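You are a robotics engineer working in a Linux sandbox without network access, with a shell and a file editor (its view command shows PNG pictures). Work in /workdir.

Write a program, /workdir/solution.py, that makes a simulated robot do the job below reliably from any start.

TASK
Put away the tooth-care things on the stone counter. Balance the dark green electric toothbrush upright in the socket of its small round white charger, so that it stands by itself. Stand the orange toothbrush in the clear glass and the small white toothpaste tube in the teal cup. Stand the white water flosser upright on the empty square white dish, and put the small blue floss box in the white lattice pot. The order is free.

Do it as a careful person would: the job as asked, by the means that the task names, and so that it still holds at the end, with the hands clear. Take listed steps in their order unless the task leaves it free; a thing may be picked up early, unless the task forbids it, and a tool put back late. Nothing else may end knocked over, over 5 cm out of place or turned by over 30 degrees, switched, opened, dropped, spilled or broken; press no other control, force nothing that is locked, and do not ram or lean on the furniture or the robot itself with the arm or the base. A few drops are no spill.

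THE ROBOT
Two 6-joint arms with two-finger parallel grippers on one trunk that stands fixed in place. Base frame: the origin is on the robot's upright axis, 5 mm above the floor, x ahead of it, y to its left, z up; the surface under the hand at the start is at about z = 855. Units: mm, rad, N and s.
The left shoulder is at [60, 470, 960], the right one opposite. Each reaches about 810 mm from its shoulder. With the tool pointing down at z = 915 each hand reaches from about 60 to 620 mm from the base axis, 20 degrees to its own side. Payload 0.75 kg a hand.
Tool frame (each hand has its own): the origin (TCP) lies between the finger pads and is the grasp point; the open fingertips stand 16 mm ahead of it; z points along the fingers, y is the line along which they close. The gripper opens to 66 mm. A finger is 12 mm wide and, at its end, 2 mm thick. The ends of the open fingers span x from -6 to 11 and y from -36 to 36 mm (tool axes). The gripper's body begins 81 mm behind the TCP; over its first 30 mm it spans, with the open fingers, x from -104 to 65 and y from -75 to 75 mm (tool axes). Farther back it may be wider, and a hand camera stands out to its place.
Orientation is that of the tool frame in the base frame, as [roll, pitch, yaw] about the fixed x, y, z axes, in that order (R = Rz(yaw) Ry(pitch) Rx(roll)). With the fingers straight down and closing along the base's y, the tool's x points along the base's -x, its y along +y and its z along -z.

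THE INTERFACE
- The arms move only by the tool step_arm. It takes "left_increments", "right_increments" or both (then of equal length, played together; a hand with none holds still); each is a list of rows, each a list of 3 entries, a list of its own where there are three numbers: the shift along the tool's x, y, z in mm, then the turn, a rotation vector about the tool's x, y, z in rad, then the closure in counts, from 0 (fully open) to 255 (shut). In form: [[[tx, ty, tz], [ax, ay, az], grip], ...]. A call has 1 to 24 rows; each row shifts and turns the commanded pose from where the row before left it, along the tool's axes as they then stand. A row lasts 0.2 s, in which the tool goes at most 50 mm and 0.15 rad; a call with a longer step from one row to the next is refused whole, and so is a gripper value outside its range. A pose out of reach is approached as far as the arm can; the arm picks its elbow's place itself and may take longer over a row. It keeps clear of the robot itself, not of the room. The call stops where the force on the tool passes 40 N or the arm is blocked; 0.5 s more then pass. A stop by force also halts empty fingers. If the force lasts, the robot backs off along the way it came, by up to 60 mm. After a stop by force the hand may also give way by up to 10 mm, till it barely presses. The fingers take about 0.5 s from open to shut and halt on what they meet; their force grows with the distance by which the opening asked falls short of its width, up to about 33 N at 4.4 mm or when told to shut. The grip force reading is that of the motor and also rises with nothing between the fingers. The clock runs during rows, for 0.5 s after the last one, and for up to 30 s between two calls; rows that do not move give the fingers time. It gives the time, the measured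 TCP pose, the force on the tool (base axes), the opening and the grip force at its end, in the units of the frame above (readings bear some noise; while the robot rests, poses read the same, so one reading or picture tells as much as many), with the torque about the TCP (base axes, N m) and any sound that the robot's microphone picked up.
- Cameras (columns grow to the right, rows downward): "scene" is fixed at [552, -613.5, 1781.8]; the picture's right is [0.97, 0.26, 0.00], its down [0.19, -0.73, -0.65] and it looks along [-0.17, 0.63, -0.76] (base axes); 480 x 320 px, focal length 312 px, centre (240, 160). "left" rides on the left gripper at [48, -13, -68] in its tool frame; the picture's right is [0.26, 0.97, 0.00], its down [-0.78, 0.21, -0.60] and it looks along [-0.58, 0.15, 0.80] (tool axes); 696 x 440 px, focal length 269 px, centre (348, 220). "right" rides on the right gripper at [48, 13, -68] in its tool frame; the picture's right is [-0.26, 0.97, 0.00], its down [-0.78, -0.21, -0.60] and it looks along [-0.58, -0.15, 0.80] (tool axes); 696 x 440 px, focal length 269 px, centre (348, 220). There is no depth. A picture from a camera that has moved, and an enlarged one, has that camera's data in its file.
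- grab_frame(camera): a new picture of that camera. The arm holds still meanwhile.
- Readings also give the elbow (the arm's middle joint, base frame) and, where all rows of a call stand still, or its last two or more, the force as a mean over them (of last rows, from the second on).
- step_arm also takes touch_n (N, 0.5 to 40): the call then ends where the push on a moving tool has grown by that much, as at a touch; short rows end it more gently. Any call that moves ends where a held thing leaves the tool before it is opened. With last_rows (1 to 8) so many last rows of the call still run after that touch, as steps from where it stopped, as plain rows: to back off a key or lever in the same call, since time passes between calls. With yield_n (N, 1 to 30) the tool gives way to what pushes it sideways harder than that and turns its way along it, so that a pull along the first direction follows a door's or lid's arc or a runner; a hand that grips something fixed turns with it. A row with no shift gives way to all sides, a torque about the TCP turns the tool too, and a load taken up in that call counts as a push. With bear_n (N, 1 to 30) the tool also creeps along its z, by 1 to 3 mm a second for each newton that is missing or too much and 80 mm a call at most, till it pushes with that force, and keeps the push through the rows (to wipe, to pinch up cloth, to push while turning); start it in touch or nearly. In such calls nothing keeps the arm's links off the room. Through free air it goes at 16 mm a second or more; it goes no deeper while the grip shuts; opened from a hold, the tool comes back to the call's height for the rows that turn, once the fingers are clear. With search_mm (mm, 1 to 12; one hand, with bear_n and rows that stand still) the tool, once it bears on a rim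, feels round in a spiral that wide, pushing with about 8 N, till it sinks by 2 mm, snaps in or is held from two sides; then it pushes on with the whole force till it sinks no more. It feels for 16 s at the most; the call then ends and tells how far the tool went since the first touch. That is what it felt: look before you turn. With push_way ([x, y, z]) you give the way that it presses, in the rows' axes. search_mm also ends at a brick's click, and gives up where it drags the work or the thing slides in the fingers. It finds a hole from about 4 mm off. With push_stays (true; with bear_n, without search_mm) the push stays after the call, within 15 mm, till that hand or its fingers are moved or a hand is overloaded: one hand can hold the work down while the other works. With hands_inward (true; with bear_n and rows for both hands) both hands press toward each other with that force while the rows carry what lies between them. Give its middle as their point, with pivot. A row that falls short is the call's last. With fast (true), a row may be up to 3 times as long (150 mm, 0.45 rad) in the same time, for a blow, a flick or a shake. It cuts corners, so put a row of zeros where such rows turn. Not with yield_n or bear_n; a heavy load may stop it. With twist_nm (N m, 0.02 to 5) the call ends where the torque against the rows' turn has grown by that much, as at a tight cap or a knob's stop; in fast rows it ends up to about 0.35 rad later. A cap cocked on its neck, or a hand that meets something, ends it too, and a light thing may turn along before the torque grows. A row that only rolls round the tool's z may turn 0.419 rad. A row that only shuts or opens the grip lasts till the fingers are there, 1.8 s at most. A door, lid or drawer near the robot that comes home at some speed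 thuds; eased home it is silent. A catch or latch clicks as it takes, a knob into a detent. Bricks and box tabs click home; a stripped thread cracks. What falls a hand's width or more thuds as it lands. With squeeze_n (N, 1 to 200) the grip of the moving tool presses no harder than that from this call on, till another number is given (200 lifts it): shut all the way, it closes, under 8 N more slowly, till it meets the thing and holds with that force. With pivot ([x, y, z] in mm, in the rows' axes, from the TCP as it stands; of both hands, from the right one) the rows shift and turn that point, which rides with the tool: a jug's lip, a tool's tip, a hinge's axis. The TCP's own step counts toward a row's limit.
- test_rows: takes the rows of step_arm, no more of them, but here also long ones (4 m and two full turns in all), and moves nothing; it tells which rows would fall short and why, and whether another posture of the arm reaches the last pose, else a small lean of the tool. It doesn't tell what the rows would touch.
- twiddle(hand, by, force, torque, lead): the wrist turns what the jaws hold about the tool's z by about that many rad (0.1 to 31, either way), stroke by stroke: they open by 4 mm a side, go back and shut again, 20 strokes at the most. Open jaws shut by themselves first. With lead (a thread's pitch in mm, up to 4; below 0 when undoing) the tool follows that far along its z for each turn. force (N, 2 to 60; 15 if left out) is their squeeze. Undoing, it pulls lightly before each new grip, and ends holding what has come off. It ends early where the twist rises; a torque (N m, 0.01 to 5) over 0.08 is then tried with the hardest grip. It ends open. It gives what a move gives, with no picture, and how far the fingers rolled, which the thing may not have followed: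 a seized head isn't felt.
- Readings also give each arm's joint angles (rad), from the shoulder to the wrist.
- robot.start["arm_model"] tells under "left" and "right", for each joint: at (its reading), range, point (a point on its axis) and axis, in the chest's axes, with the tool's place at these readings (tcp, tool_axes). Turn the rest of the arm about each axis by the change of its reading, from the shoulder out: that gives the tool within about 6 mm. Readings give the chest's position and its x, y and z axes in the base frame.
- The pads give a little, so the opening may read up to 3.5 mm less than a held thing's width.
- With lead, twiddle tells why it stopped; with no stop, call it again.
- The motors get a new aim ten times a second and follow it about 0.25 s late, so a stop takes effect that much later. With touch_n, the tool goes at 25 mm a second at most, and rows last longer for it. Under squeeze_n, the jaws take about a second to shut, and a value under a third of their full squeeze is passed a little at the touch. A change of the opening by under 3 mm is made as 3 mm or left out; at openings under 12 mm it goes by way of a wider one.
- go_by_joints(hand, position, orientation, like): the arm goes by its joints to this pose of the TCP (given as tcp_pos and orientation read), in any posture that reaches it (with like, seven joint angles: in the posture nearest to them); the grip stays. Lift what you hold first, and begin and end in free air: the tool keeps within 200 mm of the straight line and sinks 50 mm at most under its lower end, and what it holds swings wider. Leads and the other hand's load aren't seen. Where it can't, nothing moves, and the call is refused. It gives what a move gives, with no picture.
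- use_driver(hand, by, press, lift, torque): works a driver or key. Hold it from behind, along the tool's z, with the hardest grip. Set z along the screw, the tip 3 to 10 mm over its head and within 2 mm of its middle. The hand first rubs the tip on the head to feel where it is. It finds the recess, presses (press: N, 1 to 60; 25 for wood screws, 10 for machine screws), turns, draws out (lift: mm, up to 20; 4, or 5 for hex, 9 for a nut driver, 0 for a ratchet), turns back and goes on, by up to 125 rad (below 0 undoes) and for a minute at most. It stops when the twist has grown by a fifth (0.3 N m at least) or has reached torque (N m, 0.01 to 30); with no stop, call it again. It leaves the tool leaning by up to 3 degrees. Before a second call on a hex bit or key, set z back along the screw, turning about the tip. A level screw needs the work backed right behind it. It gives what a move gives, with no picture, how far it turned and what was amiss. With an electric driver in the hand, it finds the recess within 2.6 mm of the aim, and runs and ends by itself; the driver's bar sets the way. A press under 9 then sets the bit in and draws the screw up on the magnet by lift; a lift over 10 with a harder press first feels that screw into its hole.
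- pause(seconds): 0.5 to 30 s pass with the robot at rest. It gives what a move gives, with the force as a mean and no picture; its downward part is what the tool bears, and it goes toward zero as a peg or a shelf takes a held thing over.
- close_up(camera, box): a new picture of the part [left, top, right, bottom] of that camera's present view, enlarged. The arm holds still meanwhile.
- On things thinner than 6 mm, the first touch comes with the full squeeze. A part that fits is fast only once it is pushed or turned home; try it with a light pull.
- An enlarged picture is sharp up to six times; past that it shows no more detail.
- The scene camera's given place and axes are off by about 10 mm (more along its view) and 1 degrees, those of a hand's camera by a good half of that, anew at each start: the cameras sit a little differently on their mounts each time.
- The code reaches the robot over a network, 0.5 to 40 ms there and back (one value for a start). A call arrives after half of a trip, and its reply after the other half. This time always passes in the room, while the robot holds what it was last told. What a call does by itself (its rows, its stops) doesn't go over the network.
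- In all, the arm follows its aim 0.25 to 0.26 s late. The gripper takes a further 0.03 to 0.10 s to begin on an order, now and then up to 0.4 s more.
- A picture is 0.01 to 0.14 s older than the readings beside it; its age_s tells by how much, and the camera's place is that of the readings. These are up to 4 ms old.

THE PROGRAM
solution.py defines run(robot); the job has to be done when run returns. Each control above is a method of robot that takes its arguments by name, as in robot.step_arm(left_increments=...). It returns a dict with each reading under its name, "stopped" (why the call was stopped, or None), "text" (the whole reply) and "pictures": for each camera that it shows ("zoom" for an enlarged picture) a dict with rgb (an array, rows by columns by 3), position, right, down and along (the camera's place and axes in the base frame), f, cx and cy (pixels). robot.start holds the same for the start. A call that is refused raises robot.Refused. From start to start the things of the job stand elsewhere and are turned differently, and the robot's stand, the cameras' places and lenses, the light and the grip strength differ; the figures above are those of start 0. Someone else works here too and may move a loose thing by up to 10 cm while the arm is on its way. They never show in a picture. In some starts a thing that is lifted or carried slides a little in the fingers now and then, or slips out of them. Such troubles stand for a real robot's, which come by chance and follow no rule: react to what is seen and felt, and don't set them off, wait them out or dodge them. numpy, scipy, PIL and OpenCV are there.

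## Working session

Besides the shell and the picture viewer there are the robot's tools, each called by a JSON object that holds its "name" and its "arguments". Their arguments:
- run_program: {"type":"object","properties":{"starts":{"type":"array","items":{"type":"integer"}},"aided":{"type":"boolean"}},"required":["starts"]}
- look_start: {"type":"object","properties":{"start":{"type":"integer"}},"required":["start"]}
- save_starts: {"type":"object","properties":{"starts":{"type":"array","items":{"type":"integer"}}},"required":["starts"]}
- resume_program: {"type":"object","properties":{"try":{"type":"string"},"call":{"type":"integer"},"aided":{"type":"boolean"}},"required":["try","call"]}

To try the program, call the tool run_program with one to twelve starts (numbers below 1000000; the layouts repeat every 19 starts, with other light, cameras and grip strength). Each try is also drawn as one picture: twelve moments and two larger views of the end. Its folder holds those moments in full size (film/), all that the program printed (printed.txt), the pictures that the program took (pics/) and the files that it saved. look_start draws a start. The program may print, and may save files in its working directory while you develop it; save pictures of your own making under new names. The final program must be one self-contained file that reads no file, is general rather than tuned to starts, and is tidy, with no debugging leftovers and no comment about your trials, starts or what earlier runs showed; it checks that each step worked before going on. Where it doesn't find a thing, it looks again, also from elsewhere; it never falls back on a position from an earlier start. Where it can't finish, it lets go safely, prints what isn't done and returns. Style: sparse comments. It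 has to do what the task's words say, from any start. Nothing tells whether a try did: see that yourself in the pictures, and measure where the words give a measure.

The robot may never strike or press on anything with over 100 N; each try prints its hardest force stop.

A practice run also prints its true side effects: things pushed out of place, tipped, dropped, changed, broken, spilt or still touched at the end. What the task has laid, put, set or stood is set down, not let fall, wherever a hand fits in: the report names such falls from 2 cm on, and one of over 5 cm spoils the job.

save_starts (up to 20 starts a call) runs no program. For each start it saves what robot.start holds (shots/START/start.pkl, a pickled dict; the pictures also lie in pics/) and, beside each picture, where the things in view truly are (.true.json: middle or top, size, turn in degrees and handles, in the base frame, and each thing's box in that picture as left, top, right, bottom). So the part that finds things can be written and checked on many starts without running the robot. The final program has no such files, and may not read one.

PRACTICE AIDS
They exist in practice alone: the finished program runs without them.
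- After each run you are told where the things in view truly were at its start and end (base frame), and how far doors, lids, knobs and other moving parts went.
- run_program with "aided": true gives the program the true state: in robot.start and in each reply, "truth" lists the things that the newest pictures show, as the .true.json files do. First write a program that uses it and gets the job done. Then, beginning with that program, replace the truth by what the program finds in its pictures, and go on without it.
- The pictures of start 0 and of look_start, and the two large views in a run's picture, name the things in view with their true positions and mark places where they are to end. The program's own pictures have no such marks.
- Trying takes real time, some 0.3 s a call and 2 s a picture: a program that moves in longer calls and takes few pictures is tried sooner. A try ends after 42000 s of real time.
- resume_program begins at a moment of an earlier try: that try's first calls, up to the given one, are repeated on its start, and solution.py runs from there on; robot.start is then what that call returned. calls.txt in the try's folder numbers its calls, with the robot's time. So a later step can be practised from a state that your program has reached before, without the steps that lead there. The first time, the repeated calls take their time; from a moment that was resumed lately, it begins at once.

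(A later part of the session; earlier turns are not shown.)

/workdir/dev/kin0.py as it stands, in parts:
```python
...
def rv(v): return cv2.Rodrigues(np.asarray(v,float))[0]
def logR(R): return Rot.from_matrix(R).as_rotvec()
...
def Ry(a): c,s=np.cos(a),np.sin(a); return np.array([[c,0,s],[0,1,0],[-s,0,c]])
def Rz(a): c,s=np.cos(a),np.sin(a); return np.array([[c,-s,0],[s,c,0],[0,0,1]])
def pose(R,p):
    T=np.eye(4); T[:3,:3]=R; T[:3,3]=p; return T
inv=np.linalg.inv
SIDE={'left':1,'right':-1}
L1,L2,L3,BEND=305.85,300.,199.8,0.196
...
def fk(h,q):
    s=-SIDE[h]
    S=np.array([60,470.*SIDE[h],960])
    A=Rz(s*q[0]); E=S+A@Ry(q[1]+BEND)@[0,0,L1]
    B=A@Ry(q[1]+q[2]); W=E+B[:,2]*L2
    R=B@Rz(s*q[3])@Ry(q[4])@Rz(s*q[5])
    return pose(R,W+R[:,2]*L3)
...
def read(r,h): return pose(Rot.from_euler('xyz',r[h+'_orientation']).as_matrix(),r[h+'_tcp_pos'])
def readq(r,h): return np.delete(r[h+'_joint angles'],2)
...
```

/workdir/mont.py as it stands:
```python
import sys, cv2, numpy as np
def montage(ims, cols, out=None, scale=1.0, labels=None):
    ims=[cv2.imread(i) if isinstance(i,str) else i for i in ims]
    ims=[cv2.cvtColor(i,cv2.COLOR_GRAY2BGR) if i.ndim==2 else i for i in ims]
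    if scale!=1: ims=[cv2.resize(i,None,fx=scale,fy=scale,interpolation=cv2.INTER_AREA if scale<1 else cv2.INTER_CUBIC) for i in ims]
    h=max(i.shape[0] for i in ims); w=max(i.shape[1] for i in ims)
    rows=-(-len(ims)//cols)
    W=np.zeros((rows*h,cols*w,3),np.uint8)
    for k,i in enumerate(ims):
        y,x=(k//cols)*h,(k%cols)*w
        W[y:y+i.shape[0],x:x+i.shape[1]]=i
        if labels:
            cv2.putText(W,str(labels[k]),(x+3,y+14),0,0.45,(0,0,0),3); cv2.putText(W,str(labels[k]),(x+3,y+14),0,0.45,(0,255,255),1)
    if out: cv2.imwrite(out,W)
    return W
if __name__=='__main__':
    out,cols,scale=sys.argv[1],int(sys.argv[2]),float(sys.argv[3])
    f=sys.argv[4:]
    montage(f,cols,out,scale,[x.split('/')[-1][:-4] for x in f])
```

View /workdir/v/a.png

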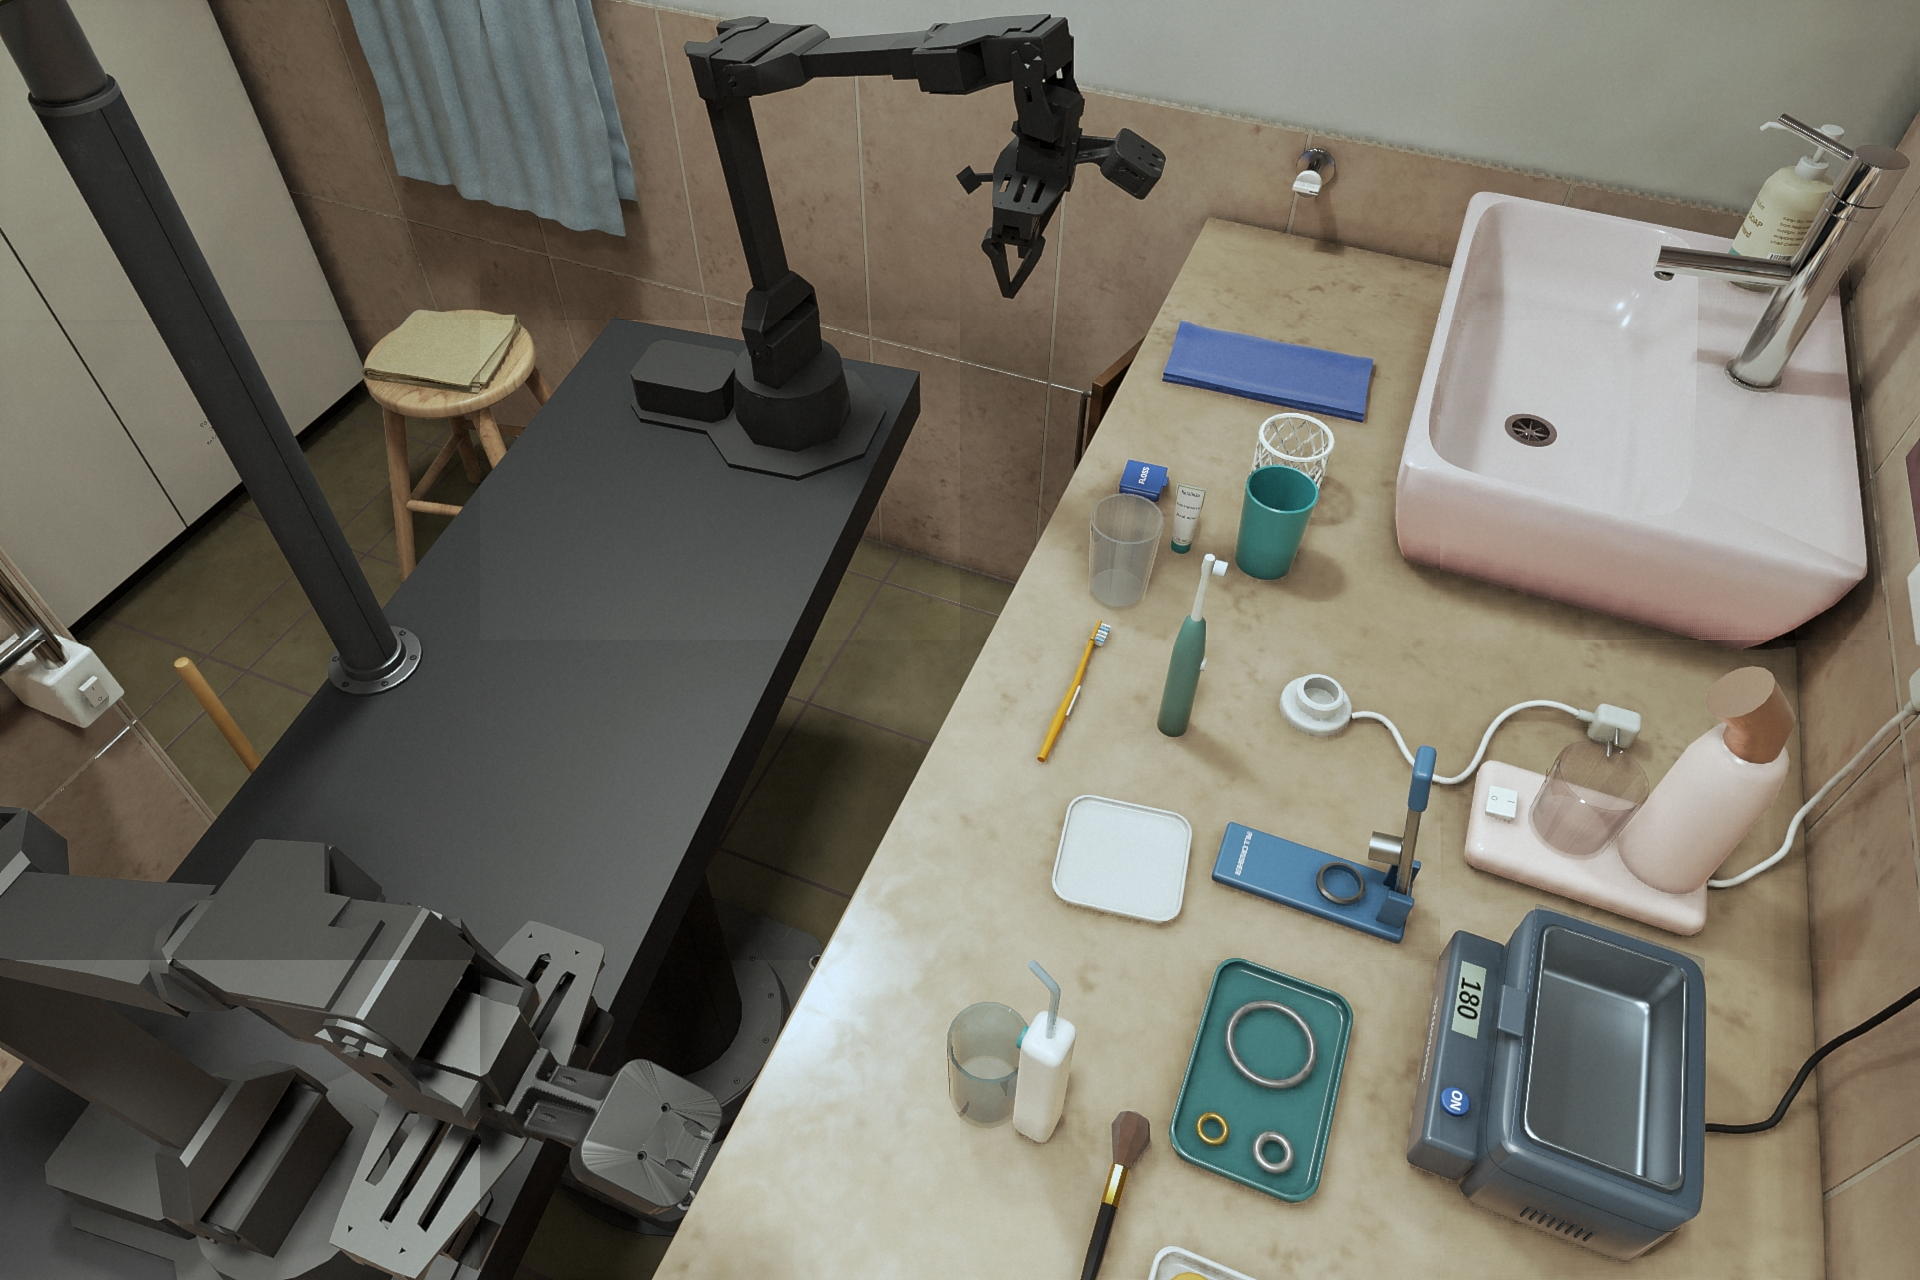

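View /workdir/v/b.png

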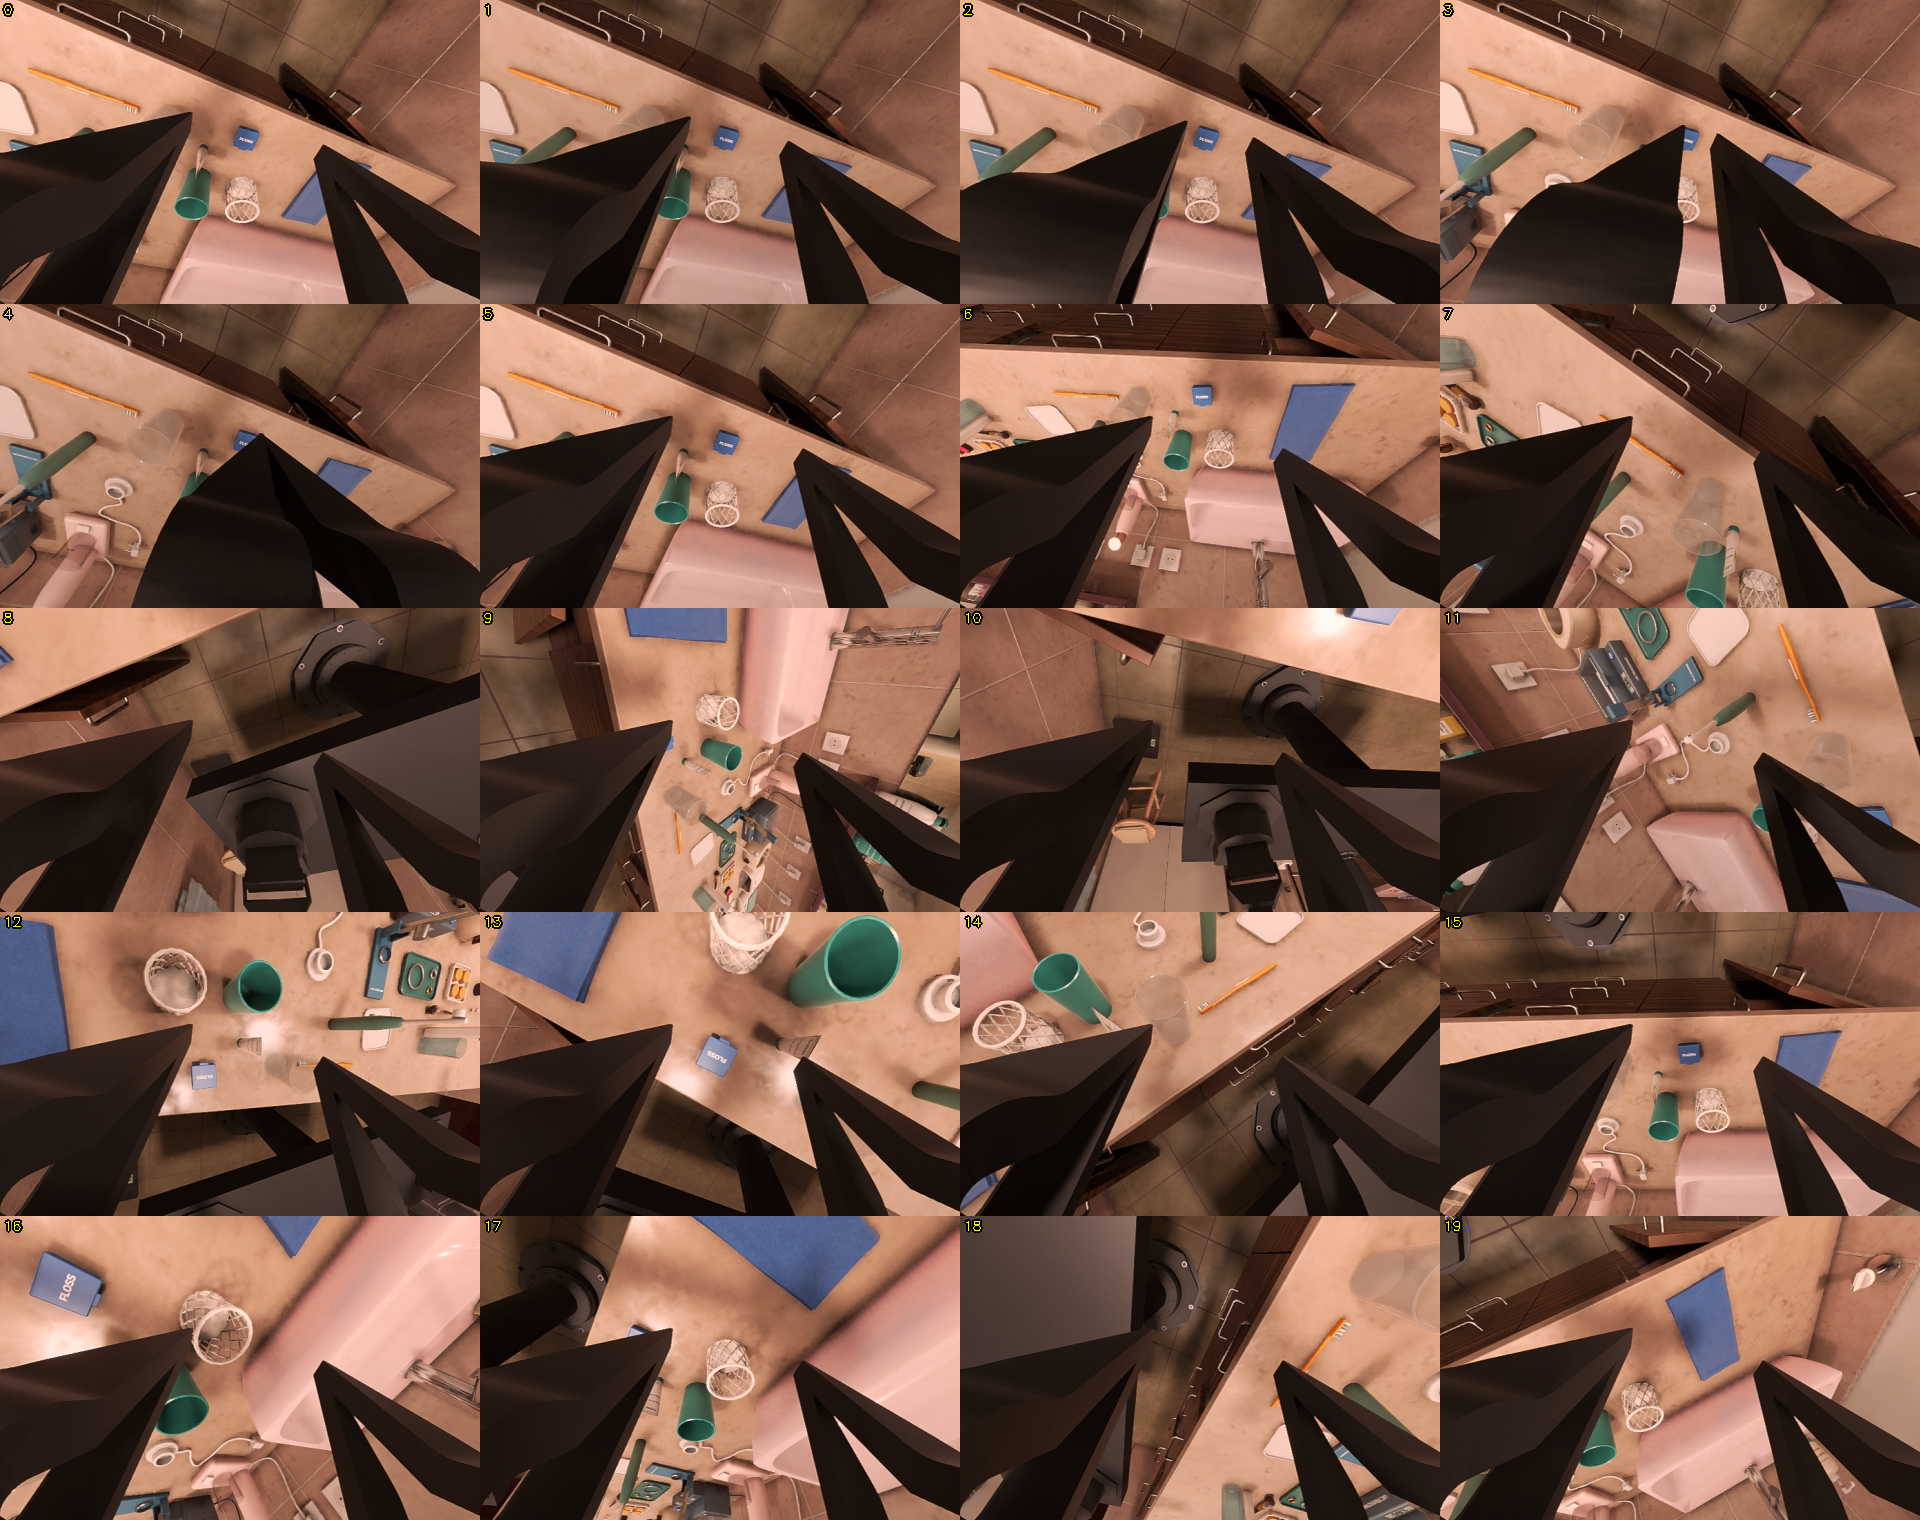

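```bash
cd /workdir && cat > dev/t1.py <<'EOF'
import sys; sys.path.insert(0,'/workdir'); sys.path.insert(0,'/workdir/dev')
from kin0 import *
from mont import montage
class View:
    def __init__(s,p):
        s.rgb=p['rgb']; s.f=p['f']; s.c=np.array([p['cx'],p['cy']])-.5
        R=np.stack([p['right'],p['down'],p['along']],1); u,_,v=np.linalg.svd(R)
        s.T=pose(u@v,p['position'])
    def proj(s,X,T=None):
        T=s.T if T is None else T
        Y=(np.asarray(X,float)-T[:3,3])@T[:3,:3]
        return Y[...,:2]/np.maximum(Y[...,2:],1e-3)*s.f+s.c
def stitch(m):
    b,t=m; n=int(round(len(t)**.5)); v=View(t[0])
    v.rgb=np.vstack([np.hstack([t[j*n+i]['rgb'] for i in range(n)]) for j in range(n)]); return v
X0,Y0,NX,NY=280,-800,620,1700
def grid(z):
    x,y=np.meshgrid(np.arange(NX)+X0,np.arange(NY)+Y0,indexing='ij'); return np.stack([x,y,np.full(x.shape,z)],-1).astype(float)
def ortho(v,z):
    u=v.proj(grid(z)).astype(np.float32)
    return cv2.remap(v.rgb,u[...,0],u[...,1],cv2.INTER_LINEAR)
def band(o,a=1.2,b=6):
    g=np.log(o.astype(np.float32).mean(2)+5)
    return cv2.GaussianBlur(g,(0,0),a)-cv2.GaussianBlur(g,(0,0),b)
if __name__=='__main__':
    L=pickle.load(open('runs/003_start0/log.pkl','rb'))
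    S=stitch(L['mosaic'])
    o=ortho(S,855); ims=[o[...,::-1],np.clip(128+band(o)*2500,0,255).astype(np.uint8)]
    for k in(4,12):
        o=ortho(View(L['views'][k]['pic']),855); ims+=[o[...,::-1],np.clip(128+band(o)*2500,0,255).astype(np.uint8)]
    montage([i[100:560,700:1600] for i in ims],2,'v/a.png')
EOF
python3 dev/t1.py
```

```text
(no output)
```

View /workdir/v/a.png

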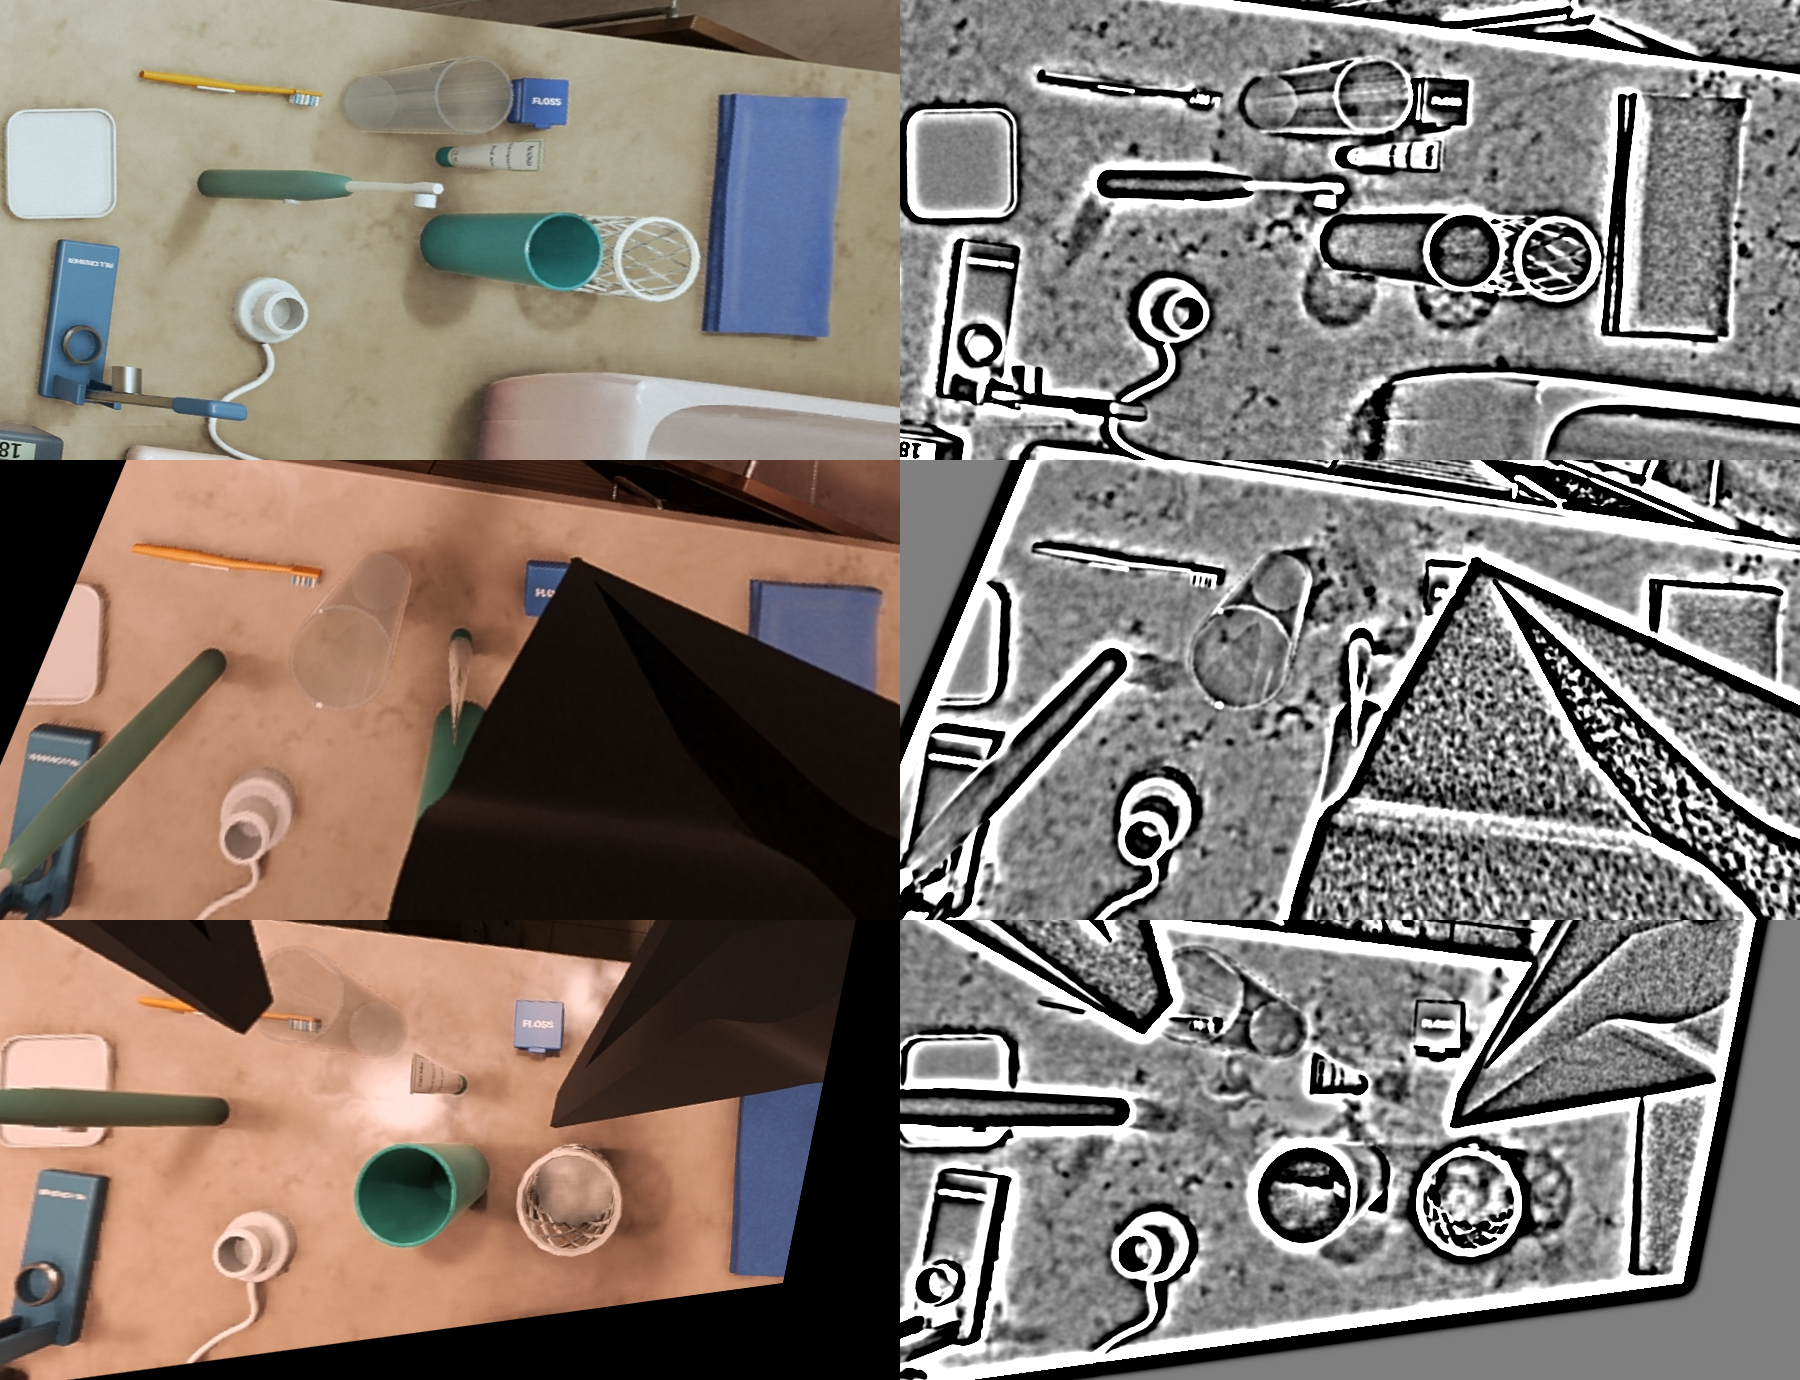

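```bash
cd /workdir && cat > dev/t2.py <<'EOF'
from t1 import *
from scipy.optimize import least_squares
G=lambda a,s: cv2.GaussianBlur(a,(0,0),s)
def texture(v,z,T=None):
    T=v.T if T is None else T
    if not hasattr(v,'m'):
        l=np.log(v.rgb.astype(np.float32)+8); b=G(l,1.0)
        gx=cv2.Sobel(b,-1,1,0)/8; gy=cv2.Sobel(b,-1,0,1)/8
        e=np.hypot(gx,gy).max(2)>.03
        c=G(v.rgb.astype(np.float32),1.5)
        m=(c[...,0]>c[...,1])&(c[...,1]>c[...,2])&(c[...,0]>70)&(c[...,0]>1.12*c[...,2])&~e
        v.m=cv2.erode(m.astype(np.uint8),np.ones((5,5),np.uint8)).astype(np.float32); v.l=l.mean(2)
    K=np.array([[v.f,0,v.c[0]],[0,v.f,v.c[1]],[0,0,1]])
    H=K@T[:3,:3].T@np.array([[0,1,X0-T[0,3]],[1,0,Y0-T[1,3]],[0,0,z-T[2,3]]])
    w=lambda a: cv2.warpPerspective(a,H,(NY,NX),flags=cv2.INTER_LINEAR|cv2.WARP_INVERSE_MAP)
    g=w(v.l); m=(w(v.m)>.99)
    x,y=np.ogrid[:NX,:NY]
    dep=H[2,0]*y+H[2,1]*x+H[2,2]; dist=np.sqrt((x+X0-T[0,3])**2+(y+Y0-T[1,3])**2+(z-T[2,3])**2)
    m=(m&(dep>10)&(dep/v.f*dist/(T[2,3]-z)<5)).astype(np.float32)
    t=(G(g*m,1.2)/(G(m,1.2)+1e-6)-G(g*m,5)/(G(m,5)+1e-6))*m
    return np.tanh(t/.025).astype(np.float32),m
def match(a,ma,b,mb,half,reach,step,thr):
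    out=[]
    cov=cv2.blur(ma,(2*half,2*half)); cb=cv2.blur(mb,(2*half,2*half))
    bp=np.pad(b,reach)
    for i in range(half,NX-half,step):
        for j in range(half,NY-half,step):
            if cov[i,j]<.6 or cb[i,j]<.35: continue
            p=a[i-half:i+half,j-half:j+half]; w=bp[i-half:i+half+2*reach,j-half:j+half+2*reach]
            c=cv2.matchTemplate(w,p,cv2.TM_CCORR)
            e=cv2.boxFilter(w*w,-1,(2*half,2*half),normalize=False)[half:half+2*reach+1,half:half+2*reach+1]
            pe=(p*p).sum(); c/=np.sqrt(np.maximum(e,.3*pe)*pe)+1e-6
            y,x=np.unravel_index(c.argmax(),c.shape)
            if c[y,x]<thr or min(x,y)==0 or max(x,y)==2*reach: continue
            dy=.5*(c[y-1,x]-c[y+1,x])/(c[y-1,x]-2*c[y,x]+c[y+1,x]); dx=.5*(c[y,x-1]-c[y,x+1])/(c[y,x-1]-2*c[y,x]+c[y,x+1])
            out.append([i-.5+X0,j-.5+Y0,y-reach+dy,x-reach+dx,c[y,x]])
    return np.array(out).reshape(-1,5)
def locate(v,ref,z):
    T=v.T.copy()
    for half,reach,step,thr,tol in((28,50,16,.4,4),(18,8,12,.5,1.5),(16,3,12,.6,1.)):
        a,m=texture(v,z,T); M=match(a,m,*ref,half,reach,step,thr)
        if len(M)<12: return None
        P=np.c_[M[:,:2],np.full(len(M),z)]; u=v.proj(P,T); X=P.copy(); X[:,:2]+=M[:,2:4]
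        Hh,ok=cv2.findHomography(P[:,:2],X[:,:2],cv2.RANSAC,tol); ok=ok.ravel()>0
        if ok.sum()<12: return None
        u,X=u[ok],X[ok]
        f=lambda p:(v.proj(X,v.T@pose(rv(p[:3]/300),p[3:]))-u).ravel()
        r=least_squares(lambda p:np.r_[f(p),p/30],np.zeros(6),loss='soft_l1')
        T=v.T@pose(rv(r.x[:3]/300),r.x[3:])
    return T,u,X,np.sqrt(np.mean(f(r.x)**2)),len(M)
if __name__=='__main__':
    d=sys.argv[1]
    L=pickle.load(open(d+'/log.pkl','rb'))
    z=[t for t in L['start']['truth'] if t['name']=='rinsing cup'][0]['foot_top_z'][0]
    S=stitch(L['mosaic']); ref=texture(S,z); res=[]
    for k,w in enumerate(L['views']):
        v=View(w['pic']); t0=time.time(); r=locate(v,ref,z)
        if r is None: print(k,'fail'); continue
        T,u,X,rms,n=r
        tc=read(w['r'],w['h']); E=T@inv(v.T)@tc
        print(k,len(u),n,'rms %.2f'%rms,'dtcp',(E[:3,3]-tc[:3,3]).round(1),'rot',np.degrees(logR(E[:3,:3]@tc[:3,:3].T)).round(2),'%.1fs'%(time.time()-t0))
        res.append(dict(k=k,h=w['h'],q=readq(w['r'],w['h']),qc=w['qc'],tcp=tc,cam=v.T,T=T,f=v.f,c=v.c,u=u,us=S.proj(X),F=w['r'][w['h']+'_ft_force']))
    pickle.dump(dict(res=res,ST=S.T,Sf=S.f,Sc=S.c,z=z),open(d+'/loc.pkl','wb'))
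EOF
python3 dev/t2.py runs/003_start0
```

```text
0 277 308 rms 0.30 dtcp [ -1.  -20.  -14.5] rot [-0.01  1.62  1.02] 0.6s
1 237 264 rms 0.32 dtcp [ -1.2 -20.1 -14.5] rot [-0.01  1.62  1.06] 0.6s
2 229 249 rms 0.30 dtcp [ -1.2 -19.7 -14.2] rot [-0.04  1.63  1.07] 0.6s
3 278 302 rms 0.36 dtcp [ -0.5 -19.7 -14.2] rot [-0.06  1.75  1.08] 0.6s
4 407 433 rms 0.32 dtcp [ -0.9 -19.9 -14.5] rot [-0.03  1.64  1.06] 0.7s
5 278 306 rms 0.35 dtcp [ -1.1 -20.2 -14.5] rot [0.   1.62 1.05] 0.6s
6 394 433 rms 0.48 dtcp [ -0.  -25.2 -17.8] rot [-1.67  1.84  0.38] 0.7s
7 243 287 rms 0.29 dtcp [  0.8 -16.3 -10.7] rot [0.59 1.93 0.46] 0.5s
8 50 60 rms 0.54 dtcp [  4.2  -2.2 -14.4] rot [0.2  1.   1.23] 0.2s
9 163 201 rms 0.33 dtcp [  3.1 -16.6 -25.4] rot [-2.74  1.43 -0.26] 0.5s
10 fail
11 366 399 rms 0.42 dtcp [  4.2 -15.2 -10.4] rot [0.48 2.26 0.62] 0.7s
12 183 275 rms 0.37 dtcp [  4.1 -12.  -19.7] rot [-1.2  2.3 -0. ] 0.6s
13 185 206 rms 0.45 dtcp [ -0.4  -4.  -13.8] rot [-0.46  1.75  1.97] 0.4s
14 300 347 rms 0.32 dtcp [ 13.6  -9.1 -11.4] rot [-0.83  2.55 -0.53] 0.6s
15 312 343 rms 0.37 dtcp [ -2.8 -20.7 -14.3] rot [-0.75  1.93  0.95] 0.7s
16 190 217 rms 0.58 dtcp [ -9.7 -17.4 -21.2] rot [-1.32  1.12  1.7 ] 0.5s
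17 143 198 rms 0.26 dtcp [-11.3 -25.1 -15.6] rot [-1.4   1.71  1.31] 0.5s
18 148 162 rms 0.36 dtcp [ -9.5  -1.7 -11.1] rot [1.37 1.58 1.11] 0.4s
19 254 298 rms 0.52 dtcp [ -1.9 -23.2 -19.6] rot [-1.89  1.37  1.34] 0.5s
20 262 295 rms 0.38 dtcp [  0.   -1.8 -24.1] rot [-0.73  2.22  1.14] 0.5s
21 239 289 rms 0.40 dtcp [  6.   -8.9 -17.7] rot [-0.86  2.19  0.62] 0.6s
22 382 418 rms 0.52 dtcp [ -3.  -21.4 -17.2] rot [-1.14  1.82  0.76] 0.7s
23 418 462 rms 0.57 dtcp [ -6.3 -22.  -13.6] rot [-0.5   1.84  0.97] 0.7s
24 468 530 rms 0.50 dtcp [  8.7  -4.8 -10. ] rot [-0.41  1.77  1.93] 0.7s
25 178 202 rms 0.32 dtcp [-10.1  -5.3 -13.8] rot [0.83 1.8  1.11] 0.5s
26 283 297 rms 0.42 dtcp [  7.8 -24.2 -14.3] rot [-1.84  1.23  0.87] 0.5s
27 168 197 rms 0.32 dtcp [  0.1 -11.8 -19.6] rot [-1.33  0.58  1.63] 0.4s
28 301 331 rms 0.27 dtcp [ -6.3 -10.7 -21. ] rot [-0.15  1.8   0.89] 0.6s
29 349 408 rms 0.44 dtcp [ -2.4  -1.9 -17.5] rot [-0.49  1.49  2.11] 0.7s
30 112 124 rms 0.39 dtcp [ 7.3 -2.2 -6.8] rot [0.14 2.28 0.85] 0.3s
31 208 258 rms 0.36 dtcp [ -2.8 -31.1 -20.6] rot [-2.    1.77  0.23] 0.5s
32 193 254 rms 0.39 dtcp [ -7.  -23.9 -21.6] rot [-1.8   1.82  0.41] 0.5s
33 67 88 rms 0.52 dtcp [ -9.8 -19.7 -14.1] rot [-1.19  1.9   1.04] 0.5s
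34 414 468 rms 0.60 dtcp [ -0.7 -25.9 -16.9] rot [-1.52  1.9   0.49] 0.7s
35 96 99 rms 0.38 dtcp [  9.  -11.7 -11.2] rot [-1.22  1.62  0.75] 0.3s
36 257 300 rms 0.32 dtcp [ -0.8 -19.9 -14.2] rot [0.   1.6  1.05] 0.6s
37 25 30 rms 0.39 dtcp [-9.   6.7 -2.3] rot [ 1.76  1.45 -3.77] 0.2s
38 40 44 rms 0.37 dtcp [-9.8  5.9 -4.5] rot [ 1.94  1.21 -3.77] 0.2s
39 38 50 rms 0.30 dtcp [-11.7   6.3  -6.5] rot [ 1.93  0.78 -3.74] 0.2s
40 45 59 rms 0.42 dtcp [-8.8  6.4 -1.2] rot [ 1.77  1.56 -3.8 ] 0.3s
41 41 63 rms 0.31 dtcp [-9.8  6.6 -3.4] rot [ 1.8   1.26 -3.8 ] 0.3s
42 20 26 rms 0.33 dtcp [-13.1   5.1 -10.8] rot [ 2.27  0.39 -3.78] 0.2s
43 fail
44 97 127 rms 0.24 dtcp [-3.2 -1.3  2.6] rot [ 3.46  1.5  -2.66] 0.4s
45 44 54 rms 0.14 dtcp [-5.5 -6.3 -7.9] rot [ 3.29  2.21 -2.07] 0.3s
46 fail
47 fail
48 20 23 rms 0.16 dtcp [-3.1  2.5  3.3] rot [ 2.06  1.59 -2.83] 0.2s
49 235 284 rms 0.26 dtcp [-3.2 -2.4 -0.4] rot [ 2.23  3.05 -1.96] 0.5s
50 30 32 rms 0.10 dtcp [-6.6  1.4  1.5] rot [ 3.14 -0.46 -2.68] 0.2s
51 fail
52 23 28 rms 0.23 dtcp [-8.4  3.5 -0.8] rot [ 2.92  1.3  -3.64] 0.2s
53 fail
54 fail
55 81 108 rms 0.30 dtcp [-14.    3.5  -5.7] rot [ 1.16  0.99 -3.53] 0.3s
56 fail
57 fail
58 fail
59 fail
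60 35 48 rms 0.30 dtcp [-6.9  0.8 -3.4] rot [ 2.15  1.88 -3.67] 0.2s
61 fail
62 fail
63 18 23 rms 0.12 dtcp [-7.9  1.8 -9.8] rot [ 2.87  0.69 -2.87] 0.2s
64 fail
65 64 73 rms 0.26 dtcp [-9.5 -5.   2.2] rot [-1.31  1.77 -3.85] 0.3s
66 fail
67 fail
68 fail
69 fail
70 fail
71 20 23 rms 0.16 dtcp [-8.7  5.6 -8.7] rot [ 2.86  0.53 -3.34] 0.2s
72 66 96 rms 0.21 dtcp [-12.3   3.7  -4.1] rot [ 2.65  2.1  -3.43] 0.3s
73 30 35 rms 0.31 dtcp [-10.8   7.2  -2.3] rot [ 1.64  1.16 -3.79] 0.2s
```

```bash
cd /workdir && cat > dev/t3.py <<'EOF'
from t1 import *
from scipy.optimize import least_squares
np.set_printoptions(linewidth=200,suppress=True,precision=2)
D=pickle.load(open(sys.argv[1]+'/loc.pkl','rb')); hand=sys.argv[2]
R=[r for r in D['res'] if len(r['u'])>60 and r['k']%37 not in(1,2,3,4,5)]
z=D['z']
def ground(ST,us,z):
    d=np.c_[(us-D['Sc'])/D['Sf'],np.ones(len(us))]@ST[:3,:3].T
    return ST[:3,3]+d*((z-ST[2,3])/d[:,2])[:,None]
def pr(r,X,T,k=1):
    Y=(X-T[:3,3])@T[:3,:3]; return Y[:,:2]/Y[:,2:]*r['f']*k+r['c']
def solve(r,ST,k=1):
    X=ground(ST,r['us'],z)
    s=least_squares(lambda p:(pr(r,X,r['T']@pose(rv(p[:3]/300),p[3:]),k)-r['u']).ravel(),np.zeros(6),method='lm')
    return s,r['T']@pose(rv(s.x[:3]/300),s.x[3:])
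def tilt(p):
    c=pose(np.eye(3),[500,100,z]); return c@pose(rv([p[0],p[1],0]),[0,0,0])@inv(c)@D['ST']
s=least_squares(lambda p:np.concatenate([solve(r,tilt(p),1+p[2])[0].fun for r in R]),[1e-3,1e-3,1e-3],diff_step=.05,loss='soft_l1',f_scale=.3)
print('tilt',np.degrees(s.x[:2]),'f',s.x[2]*100,'rms',np.sqrt(np.mean(s.fun**2)))
ST=tilt(s.x)
for r in R:
    a,r['T2']=solve(r,ST); J=a.jac; C=inv(J.T@J)*(np.mean(a.fun**2)*8)+np.eye(6)*.2**2; r['W']=np.linalg.cholesky(inv(C)).T; r['sd']=np.sqrt(np.diag(C))
R=[r for r in R if r['h']==hand]
pickle.dump(R,open(sys.argv[1]+f'/poses_{hand}.pkl','wb'))
EOF
cat > dev/t4.py <<'EOF'
from t1 import *
from scipy.optimize import least_squares
np.set_printoptions(linewidth=200,suppress=True,precision=2)
hand=sys.argv[2]; R=pickle.load(open(sys.argv[1]+f'/poses_{hand}.pkl','rb'))
def chain(h,q):
    s=-SIDE[h]; S=np.array([60,470.*SIDE[h],960])
    A=Rz(s*q[0]); E=S+A@Ry(q[1]+BEND)@[0,0,L1]
    B=A@Ry(q[1]+q[2]); W=E+B[:,2]*L2; C=B@Rz(s*q[3]); Rr=C@Ry(q[4])@Rz(s*q[5])
    ax=np.array([s*A[:,2],A[:,1],A[:,1],s*B[:,2],C[:,1],s*Rr[:,2]]); pt=np.array([S,S,E,W,W,W])
    ms=[(1,.79,S+A@Ry(q[1])@[20,0,226]),(2,.32,E+B[:,2]*105),(3,.41,E+B[:,2]*251),(4,.115,W+Rr[:,2]*47),(5,.25,W+Rr[:,2]*92),(5,.42,W+Rr@[-34,0,94]),(5,.17,W+Rr[:,2]*140)]
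    tau=np.array([sum(ax[j]@np.cross(c-pt[j],[0,0,-9.81e-3*m]) for l,m,c in ms if l>=j) for j in range(6)])
    return ax,pt,tau
prev=None
for r in R:
    r['tau']=chain(hand,r['q'])[2]; r['e']=r['qc']-r['q']
def res(p,feat,raw=False):
    out=[]
    c=pose(np.eye(3),[60,470*SIDE[hand],855])
    for r in R:
        dq=feat(r)@p[11:]/57.3
        T=fk(hand,r['q']+dq)@inv(fk(hand,r['q']))@r['cam']@pose(rv(p[:3]/57.3),p[3:6])
        M=inv(c)@r['T2']; M[:3,3]*=1+p[10]/100; M=c@pose(Rz(p[9]/57.3),p[6:9])@M
        E=inv(M)@T; e=np.r_[logR(E[:3,:3])*300,E[:3,3]]
        if raw:
            ax,pt,_=chain(hand,r['q']); J=np.r_[ax.T,np.cross(ax,T[:3,3]-pt).T]
            w=logR(M[:3,:3]@T[:3,:3].T); d=M[:3,3]-T[:3,3]
            tcp=(T@inv(r['cam'])@r['tcp'])[:3,3]
            out.append(np.r_[np.degrees(w),d+np.cross(w,tcp-T[:3,3]),np.degrees(np.linalg.solve(J,np.r_[w,d]))])
        else: out.append(r['W']@e)
    if raw: return np.array(out)
    return np.r_[np.concatenate(out),p[:3]/.5,p[3:6]/4,p[6:9]/20,p[9:11]/1.5,p[11:]/3]
models={'off':lambda r:np.eye(6),'off+tau':lambda r:np.c_[np.eye(6),np.diag(r['tau'])],'off+tau+sgn':lambda r:np.c_[np.eye(6),np.diag(r['tau']),np.diag(np.tanh(r['tau']/.05))],
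'all':lambda r:np.c_[np.eye(6),np.diag(r['tau']),np.diag(np.tanh(r['tau']/.05)),np.diag(np.tanh(r['e']/.003))]}
if __name__=='__main__':
  for n,f in models.items():
    s=least_squares(res,np.zeros(11+f(R[0]).shape[1]),args=(f,),loss='soft_l1')
    e=res(s.x,f,True); print(n,'cost',s.cost,'rms',np.sqrt((e**2).mean(0))); print(' he',s.x[:6],'world',s.x[6:11]); print(s.x[11:].reshape(-1,6))
    if n=='off+tau+sgn':
        for r,x in zip(R,e): print(r['k'],x,'tau',r['tau'][1:])
EOF
python3 dev/t3.py runs/003_start0 left; python3 dev/t4.py runs/003_start0 left
```

```text
tilt [ 0.5  -0.36] f -0.03824976619808468 rms 0.25067487274462236
off cost 65.45186870326816 rms [0.09 0.07 0.03 0.29 0.38 0.46 0.11 0.13 0.23 0.14 0.17 0.14]
 he [-0.19 -0.27 -0.13 -8.83 -6.63  1.78] world [-10.68   9.1    0.47   0.09   1.19]
[[ 0.35  0.12 -0.14  0.3   2.26  1.77]]
off+tau cost 61.76344346452747 rms [0.09 0.07 0.03 0.3  0.38 0.46 0.1  0.13 0.23 0.12 0.17 0.13]
 he [-0.19 -0.26 -0.15 -8.85 -6.49  1.41] world [-10.66   9.07   0.82   0.09   1.21]
[[ 0.35  0.18 -0.22  0.29  2.28  1.75]
 [-0.   -0.    0.01 -0.13 -0.07 -0.45]]
off+tau+sgn cost 61.10075880010631 rms [0.08 0.07 0.03 0.3  0.39 0.46 0.1  0.13 0.23 0.12 0.17 0.13]
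 he [-0.19 -0.26 -0.15 -8.83 -6.48  1.38] world [-10.68   9.1    0.82   0.09   1.21]
[[ 0.35  0.09 -0.11  0.29  2.34  1.75]
 [-0.   -0.    0.01 -0.16 -0.04 -0.62]
 [-0.    0.09 -0.11  0.01 -0.07  0.01]]
0 [ 0.01 -0.03 -0.   -0.15 -0.02 -0.07  0.02 -0.05  0.06 -0.01 -0.04  0.01] tau [ 4.09  4.14  0.03  0.13 -0.  ]
6 [-0.04 -0.04  0.01  0.08  0.47  0.01 -0.15  0.02 -0.01  0.08 -0.01 -0.12] tau [ 2.78  3.96 -0.23  0.29  0.  ]
7 [ 0.13 -0.04  0.05 -0.27 -0.14 -0.35  0.14 -0.01  0.04 -0.18 -0.05  0.21] tau [ 4.33  4.46 -0.14  0.32  0.05]
9 [-0.06 -0.05  0.03  0.29  0.28 -0.39 -0.08  0.04  0.08  0.13 -0.11 -0.09] tau [ 1.52  4.58 -0.33  0.57 -0.1 ]
11 [ 0.21  0.04 -0.01  0.03 -1.08  0.08  0.17  0.35 -0.6  -0.22  0.41  0.11] tau [6.66 4.38 0.09 0.61 0.09]
12 [ 0.01 -0.16 -0.   -0.41  0.19  0.02 -0.04 -0.19  0.31  0.06 -0.23 -0.15] tau [ 6.58  4.33 -0.31  0.26 -0.03]
13 [-0.02 -0.08  0.06 -0.37  0.16 -0.51 -0.   -0.09  0.23 -0.06 -0.19  0.13] tau [5.3  4.41 0.17 0.27 0.01]
14 [-0.01 -0.09 -0.01  0.13  0.24  0.07 -0.1  -0.03  0.05  0.2  -0.05 -0.28] tau [ 1.34  4.78 -0.16  0.56  0.04]
15 [-0.03 -0.04 -0.02 -0.26  0.23 -0.33 -0.06 -0.1   0.16  0.02 -0.11 -0.08] tau [ 3.59  4.07 -0.05  0.11  0.  ]
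16 [-0.01 -0.08 -0.01 -0.31  0.14 -0.3  -0.02 -0.13  0.26 -0.01 -0.21  0.04] tau [ 7.17  4.56  0.14  0.39 -0.07]
17 [-0.09 -0.12  0.02 -0.25 -0.57 -0.78  0.01 -0.33  0.72  0.12 -0.48  0.08] tau [ 8.18  4.03 -0.12  0.1  -0.02]
18 [ 0.09 -0.06 -0.05  0.1   0.21 -1.07  0.03  0.    0.2  -0.11 -0.17 -0.03] tau [ 5.71  4.17 -0.12  0.02  0.01]
19 [-0.07  0.05 -0.01  0.22 -0.06  0.03 -0.02  0.08 -0.1   0.07  0.08 -0.04] tau [ 4.22  4.44  0.14  0.33 -0.06]
20 [ 0.16  0.02 -0.05 -0.   -0.47  0.03  0.09  0.1  -0.15 -0.1   0.16 -0.06] tau [ 6.38  4.78  0.14  0.62 -0.1 ]
21 [-0.03 -0.01 -0.02 -0.12  0.   -0.09 -0.02 -0.05  0.09  0.04 -0.05 -0.02] tau [5.78 3.81 0.   0.18 0.02]
22 [-0.01 -0.02  0.03 -0.24 -0.1   0.1   0.03 -0.06  0.05 -0.01 -0.01  0.06] tau [ 4.82  4.43 -0.05  0.39 -0.01]
23 [ 0.02  0.02 -0.02 -0.32 -0.15  0.36  0.03 -0.02 -0.04 -0.01  0.09  0.  ] tau [ 7.07  3.95 -0.01  0.11 -0.  ]
24 [ 0.03  0.07  0.04  0.27 -0.09  0.22  0.01  0.11 -0.22  0.02  0.19 -0.04] tau [6.64 4.65 0.37 0.48 0.09]
25 [ 0.06 -0.17 -0.   -0.37 -0.32 -1.03  0.18 -0.15  0.35 -0.14 -0.31  0.14] tau [ 4.27  4.01 -0.12 -0.    0.01]
26 [-0.14 -0.08 -0.01 -0.22  0.74  0.05 -0.23 -0.01  0.01  0.19 -0.04 -0.2 ] tau [ 5.13  4.35  0.12  0.24 -0.  ]
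27 [ 0.06 -0.01  0.07  0.66 -0.16 -0.61  0.09  0.2   0.   -0.22 -0.04  0.33] tau [ 2.49  4.59  0.38  0.34 -0.1 ]
28 [ 0.14 -0.05 -0.05 -0.45 -0.42 -0.05  0.19  0.    0.01 -0.19  0.04  0.04] tau [ 5.23  4.02  0.11  0.44 -0.04]
29 [ 0.08  0.    0.03 -0.2  -0.27 -0.1   0.11  0.02  0.01 -0.14  0.09  0.14] tau [ 4.16  4.58  0.3   0.36 -0.05]
30 [-0.03  0.01 -0.05 -0.41  0.35  0.72 -0.05 -0.11 -0.03  0.05  0.13 -0.11] tau [3.76 4.17 0.07 0.02 0.01]
31 [-0.07 -0.03 -0.01  0.02  0.63 -0.29 -0.12  0.01  0.06  0.12 -0.06 -0.1 ] tau [ 7.49  4.08 -0.29  0.4  -0.01]
32 [-0.07 -0.07  0.01 -0.15  0.65 -0.81 -0.17 -0.1   0.3   0.13 -0.22 -0.18] tau [ 4.77  4.17 -0.32  0.3  -0.03]
33 [ 0.04 -0.14 -0.01 -0.68 -0.56  0.66  0.04 -0.32  0.4  -0.01 -0.22  0.02] tau [ 7.7   4.11 -0.14  0.11 -0.03]
34 [-0.04 -0.01  0.02  0.14  0.1  -0.06 -0.04  0.02  0.    0.04 -0.02 -0.01] tau [ 3.97  4.25 -0.2   0.33  0.01]
35 [-0.14 -0.05  0.   -0.35  0.15  0.76 -0.14 -0.07 -0.07  0.15  0.11 -0.12] tau [3.89 4.18 0.14 0.05 0.01]
36 [ 0.03 -0.05  0.01 -0.12  0.1   0.16  0.02 -0.05  0.01 -0.04 -0.01  0.02] tau [ 4.05  4.14  0.04  0.13 -0.  ]
all cost 53.460666106989066 rms [0.06 0.06 0.03 0.27 0.36 0.43 0.08 0.11 0.2  0.1  0.15 0.12]
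 he [-0.18 -0.23 -0.17 -8.92 -6.53  1.66] world [-10.16   9.     0.65   0.09   1.18]
[[ 0.35  0.11 -0.09  0.29  2.3   1.72]
 [ 0.   -0.   -0.01 -0.19  0.01 -0.5 ]
 [-0.    0.11 -0.09  0.02 -0.06  0.02]
 [-0.01 -0.02 -0.01 -0.05 -0.   -0.  ]]
```

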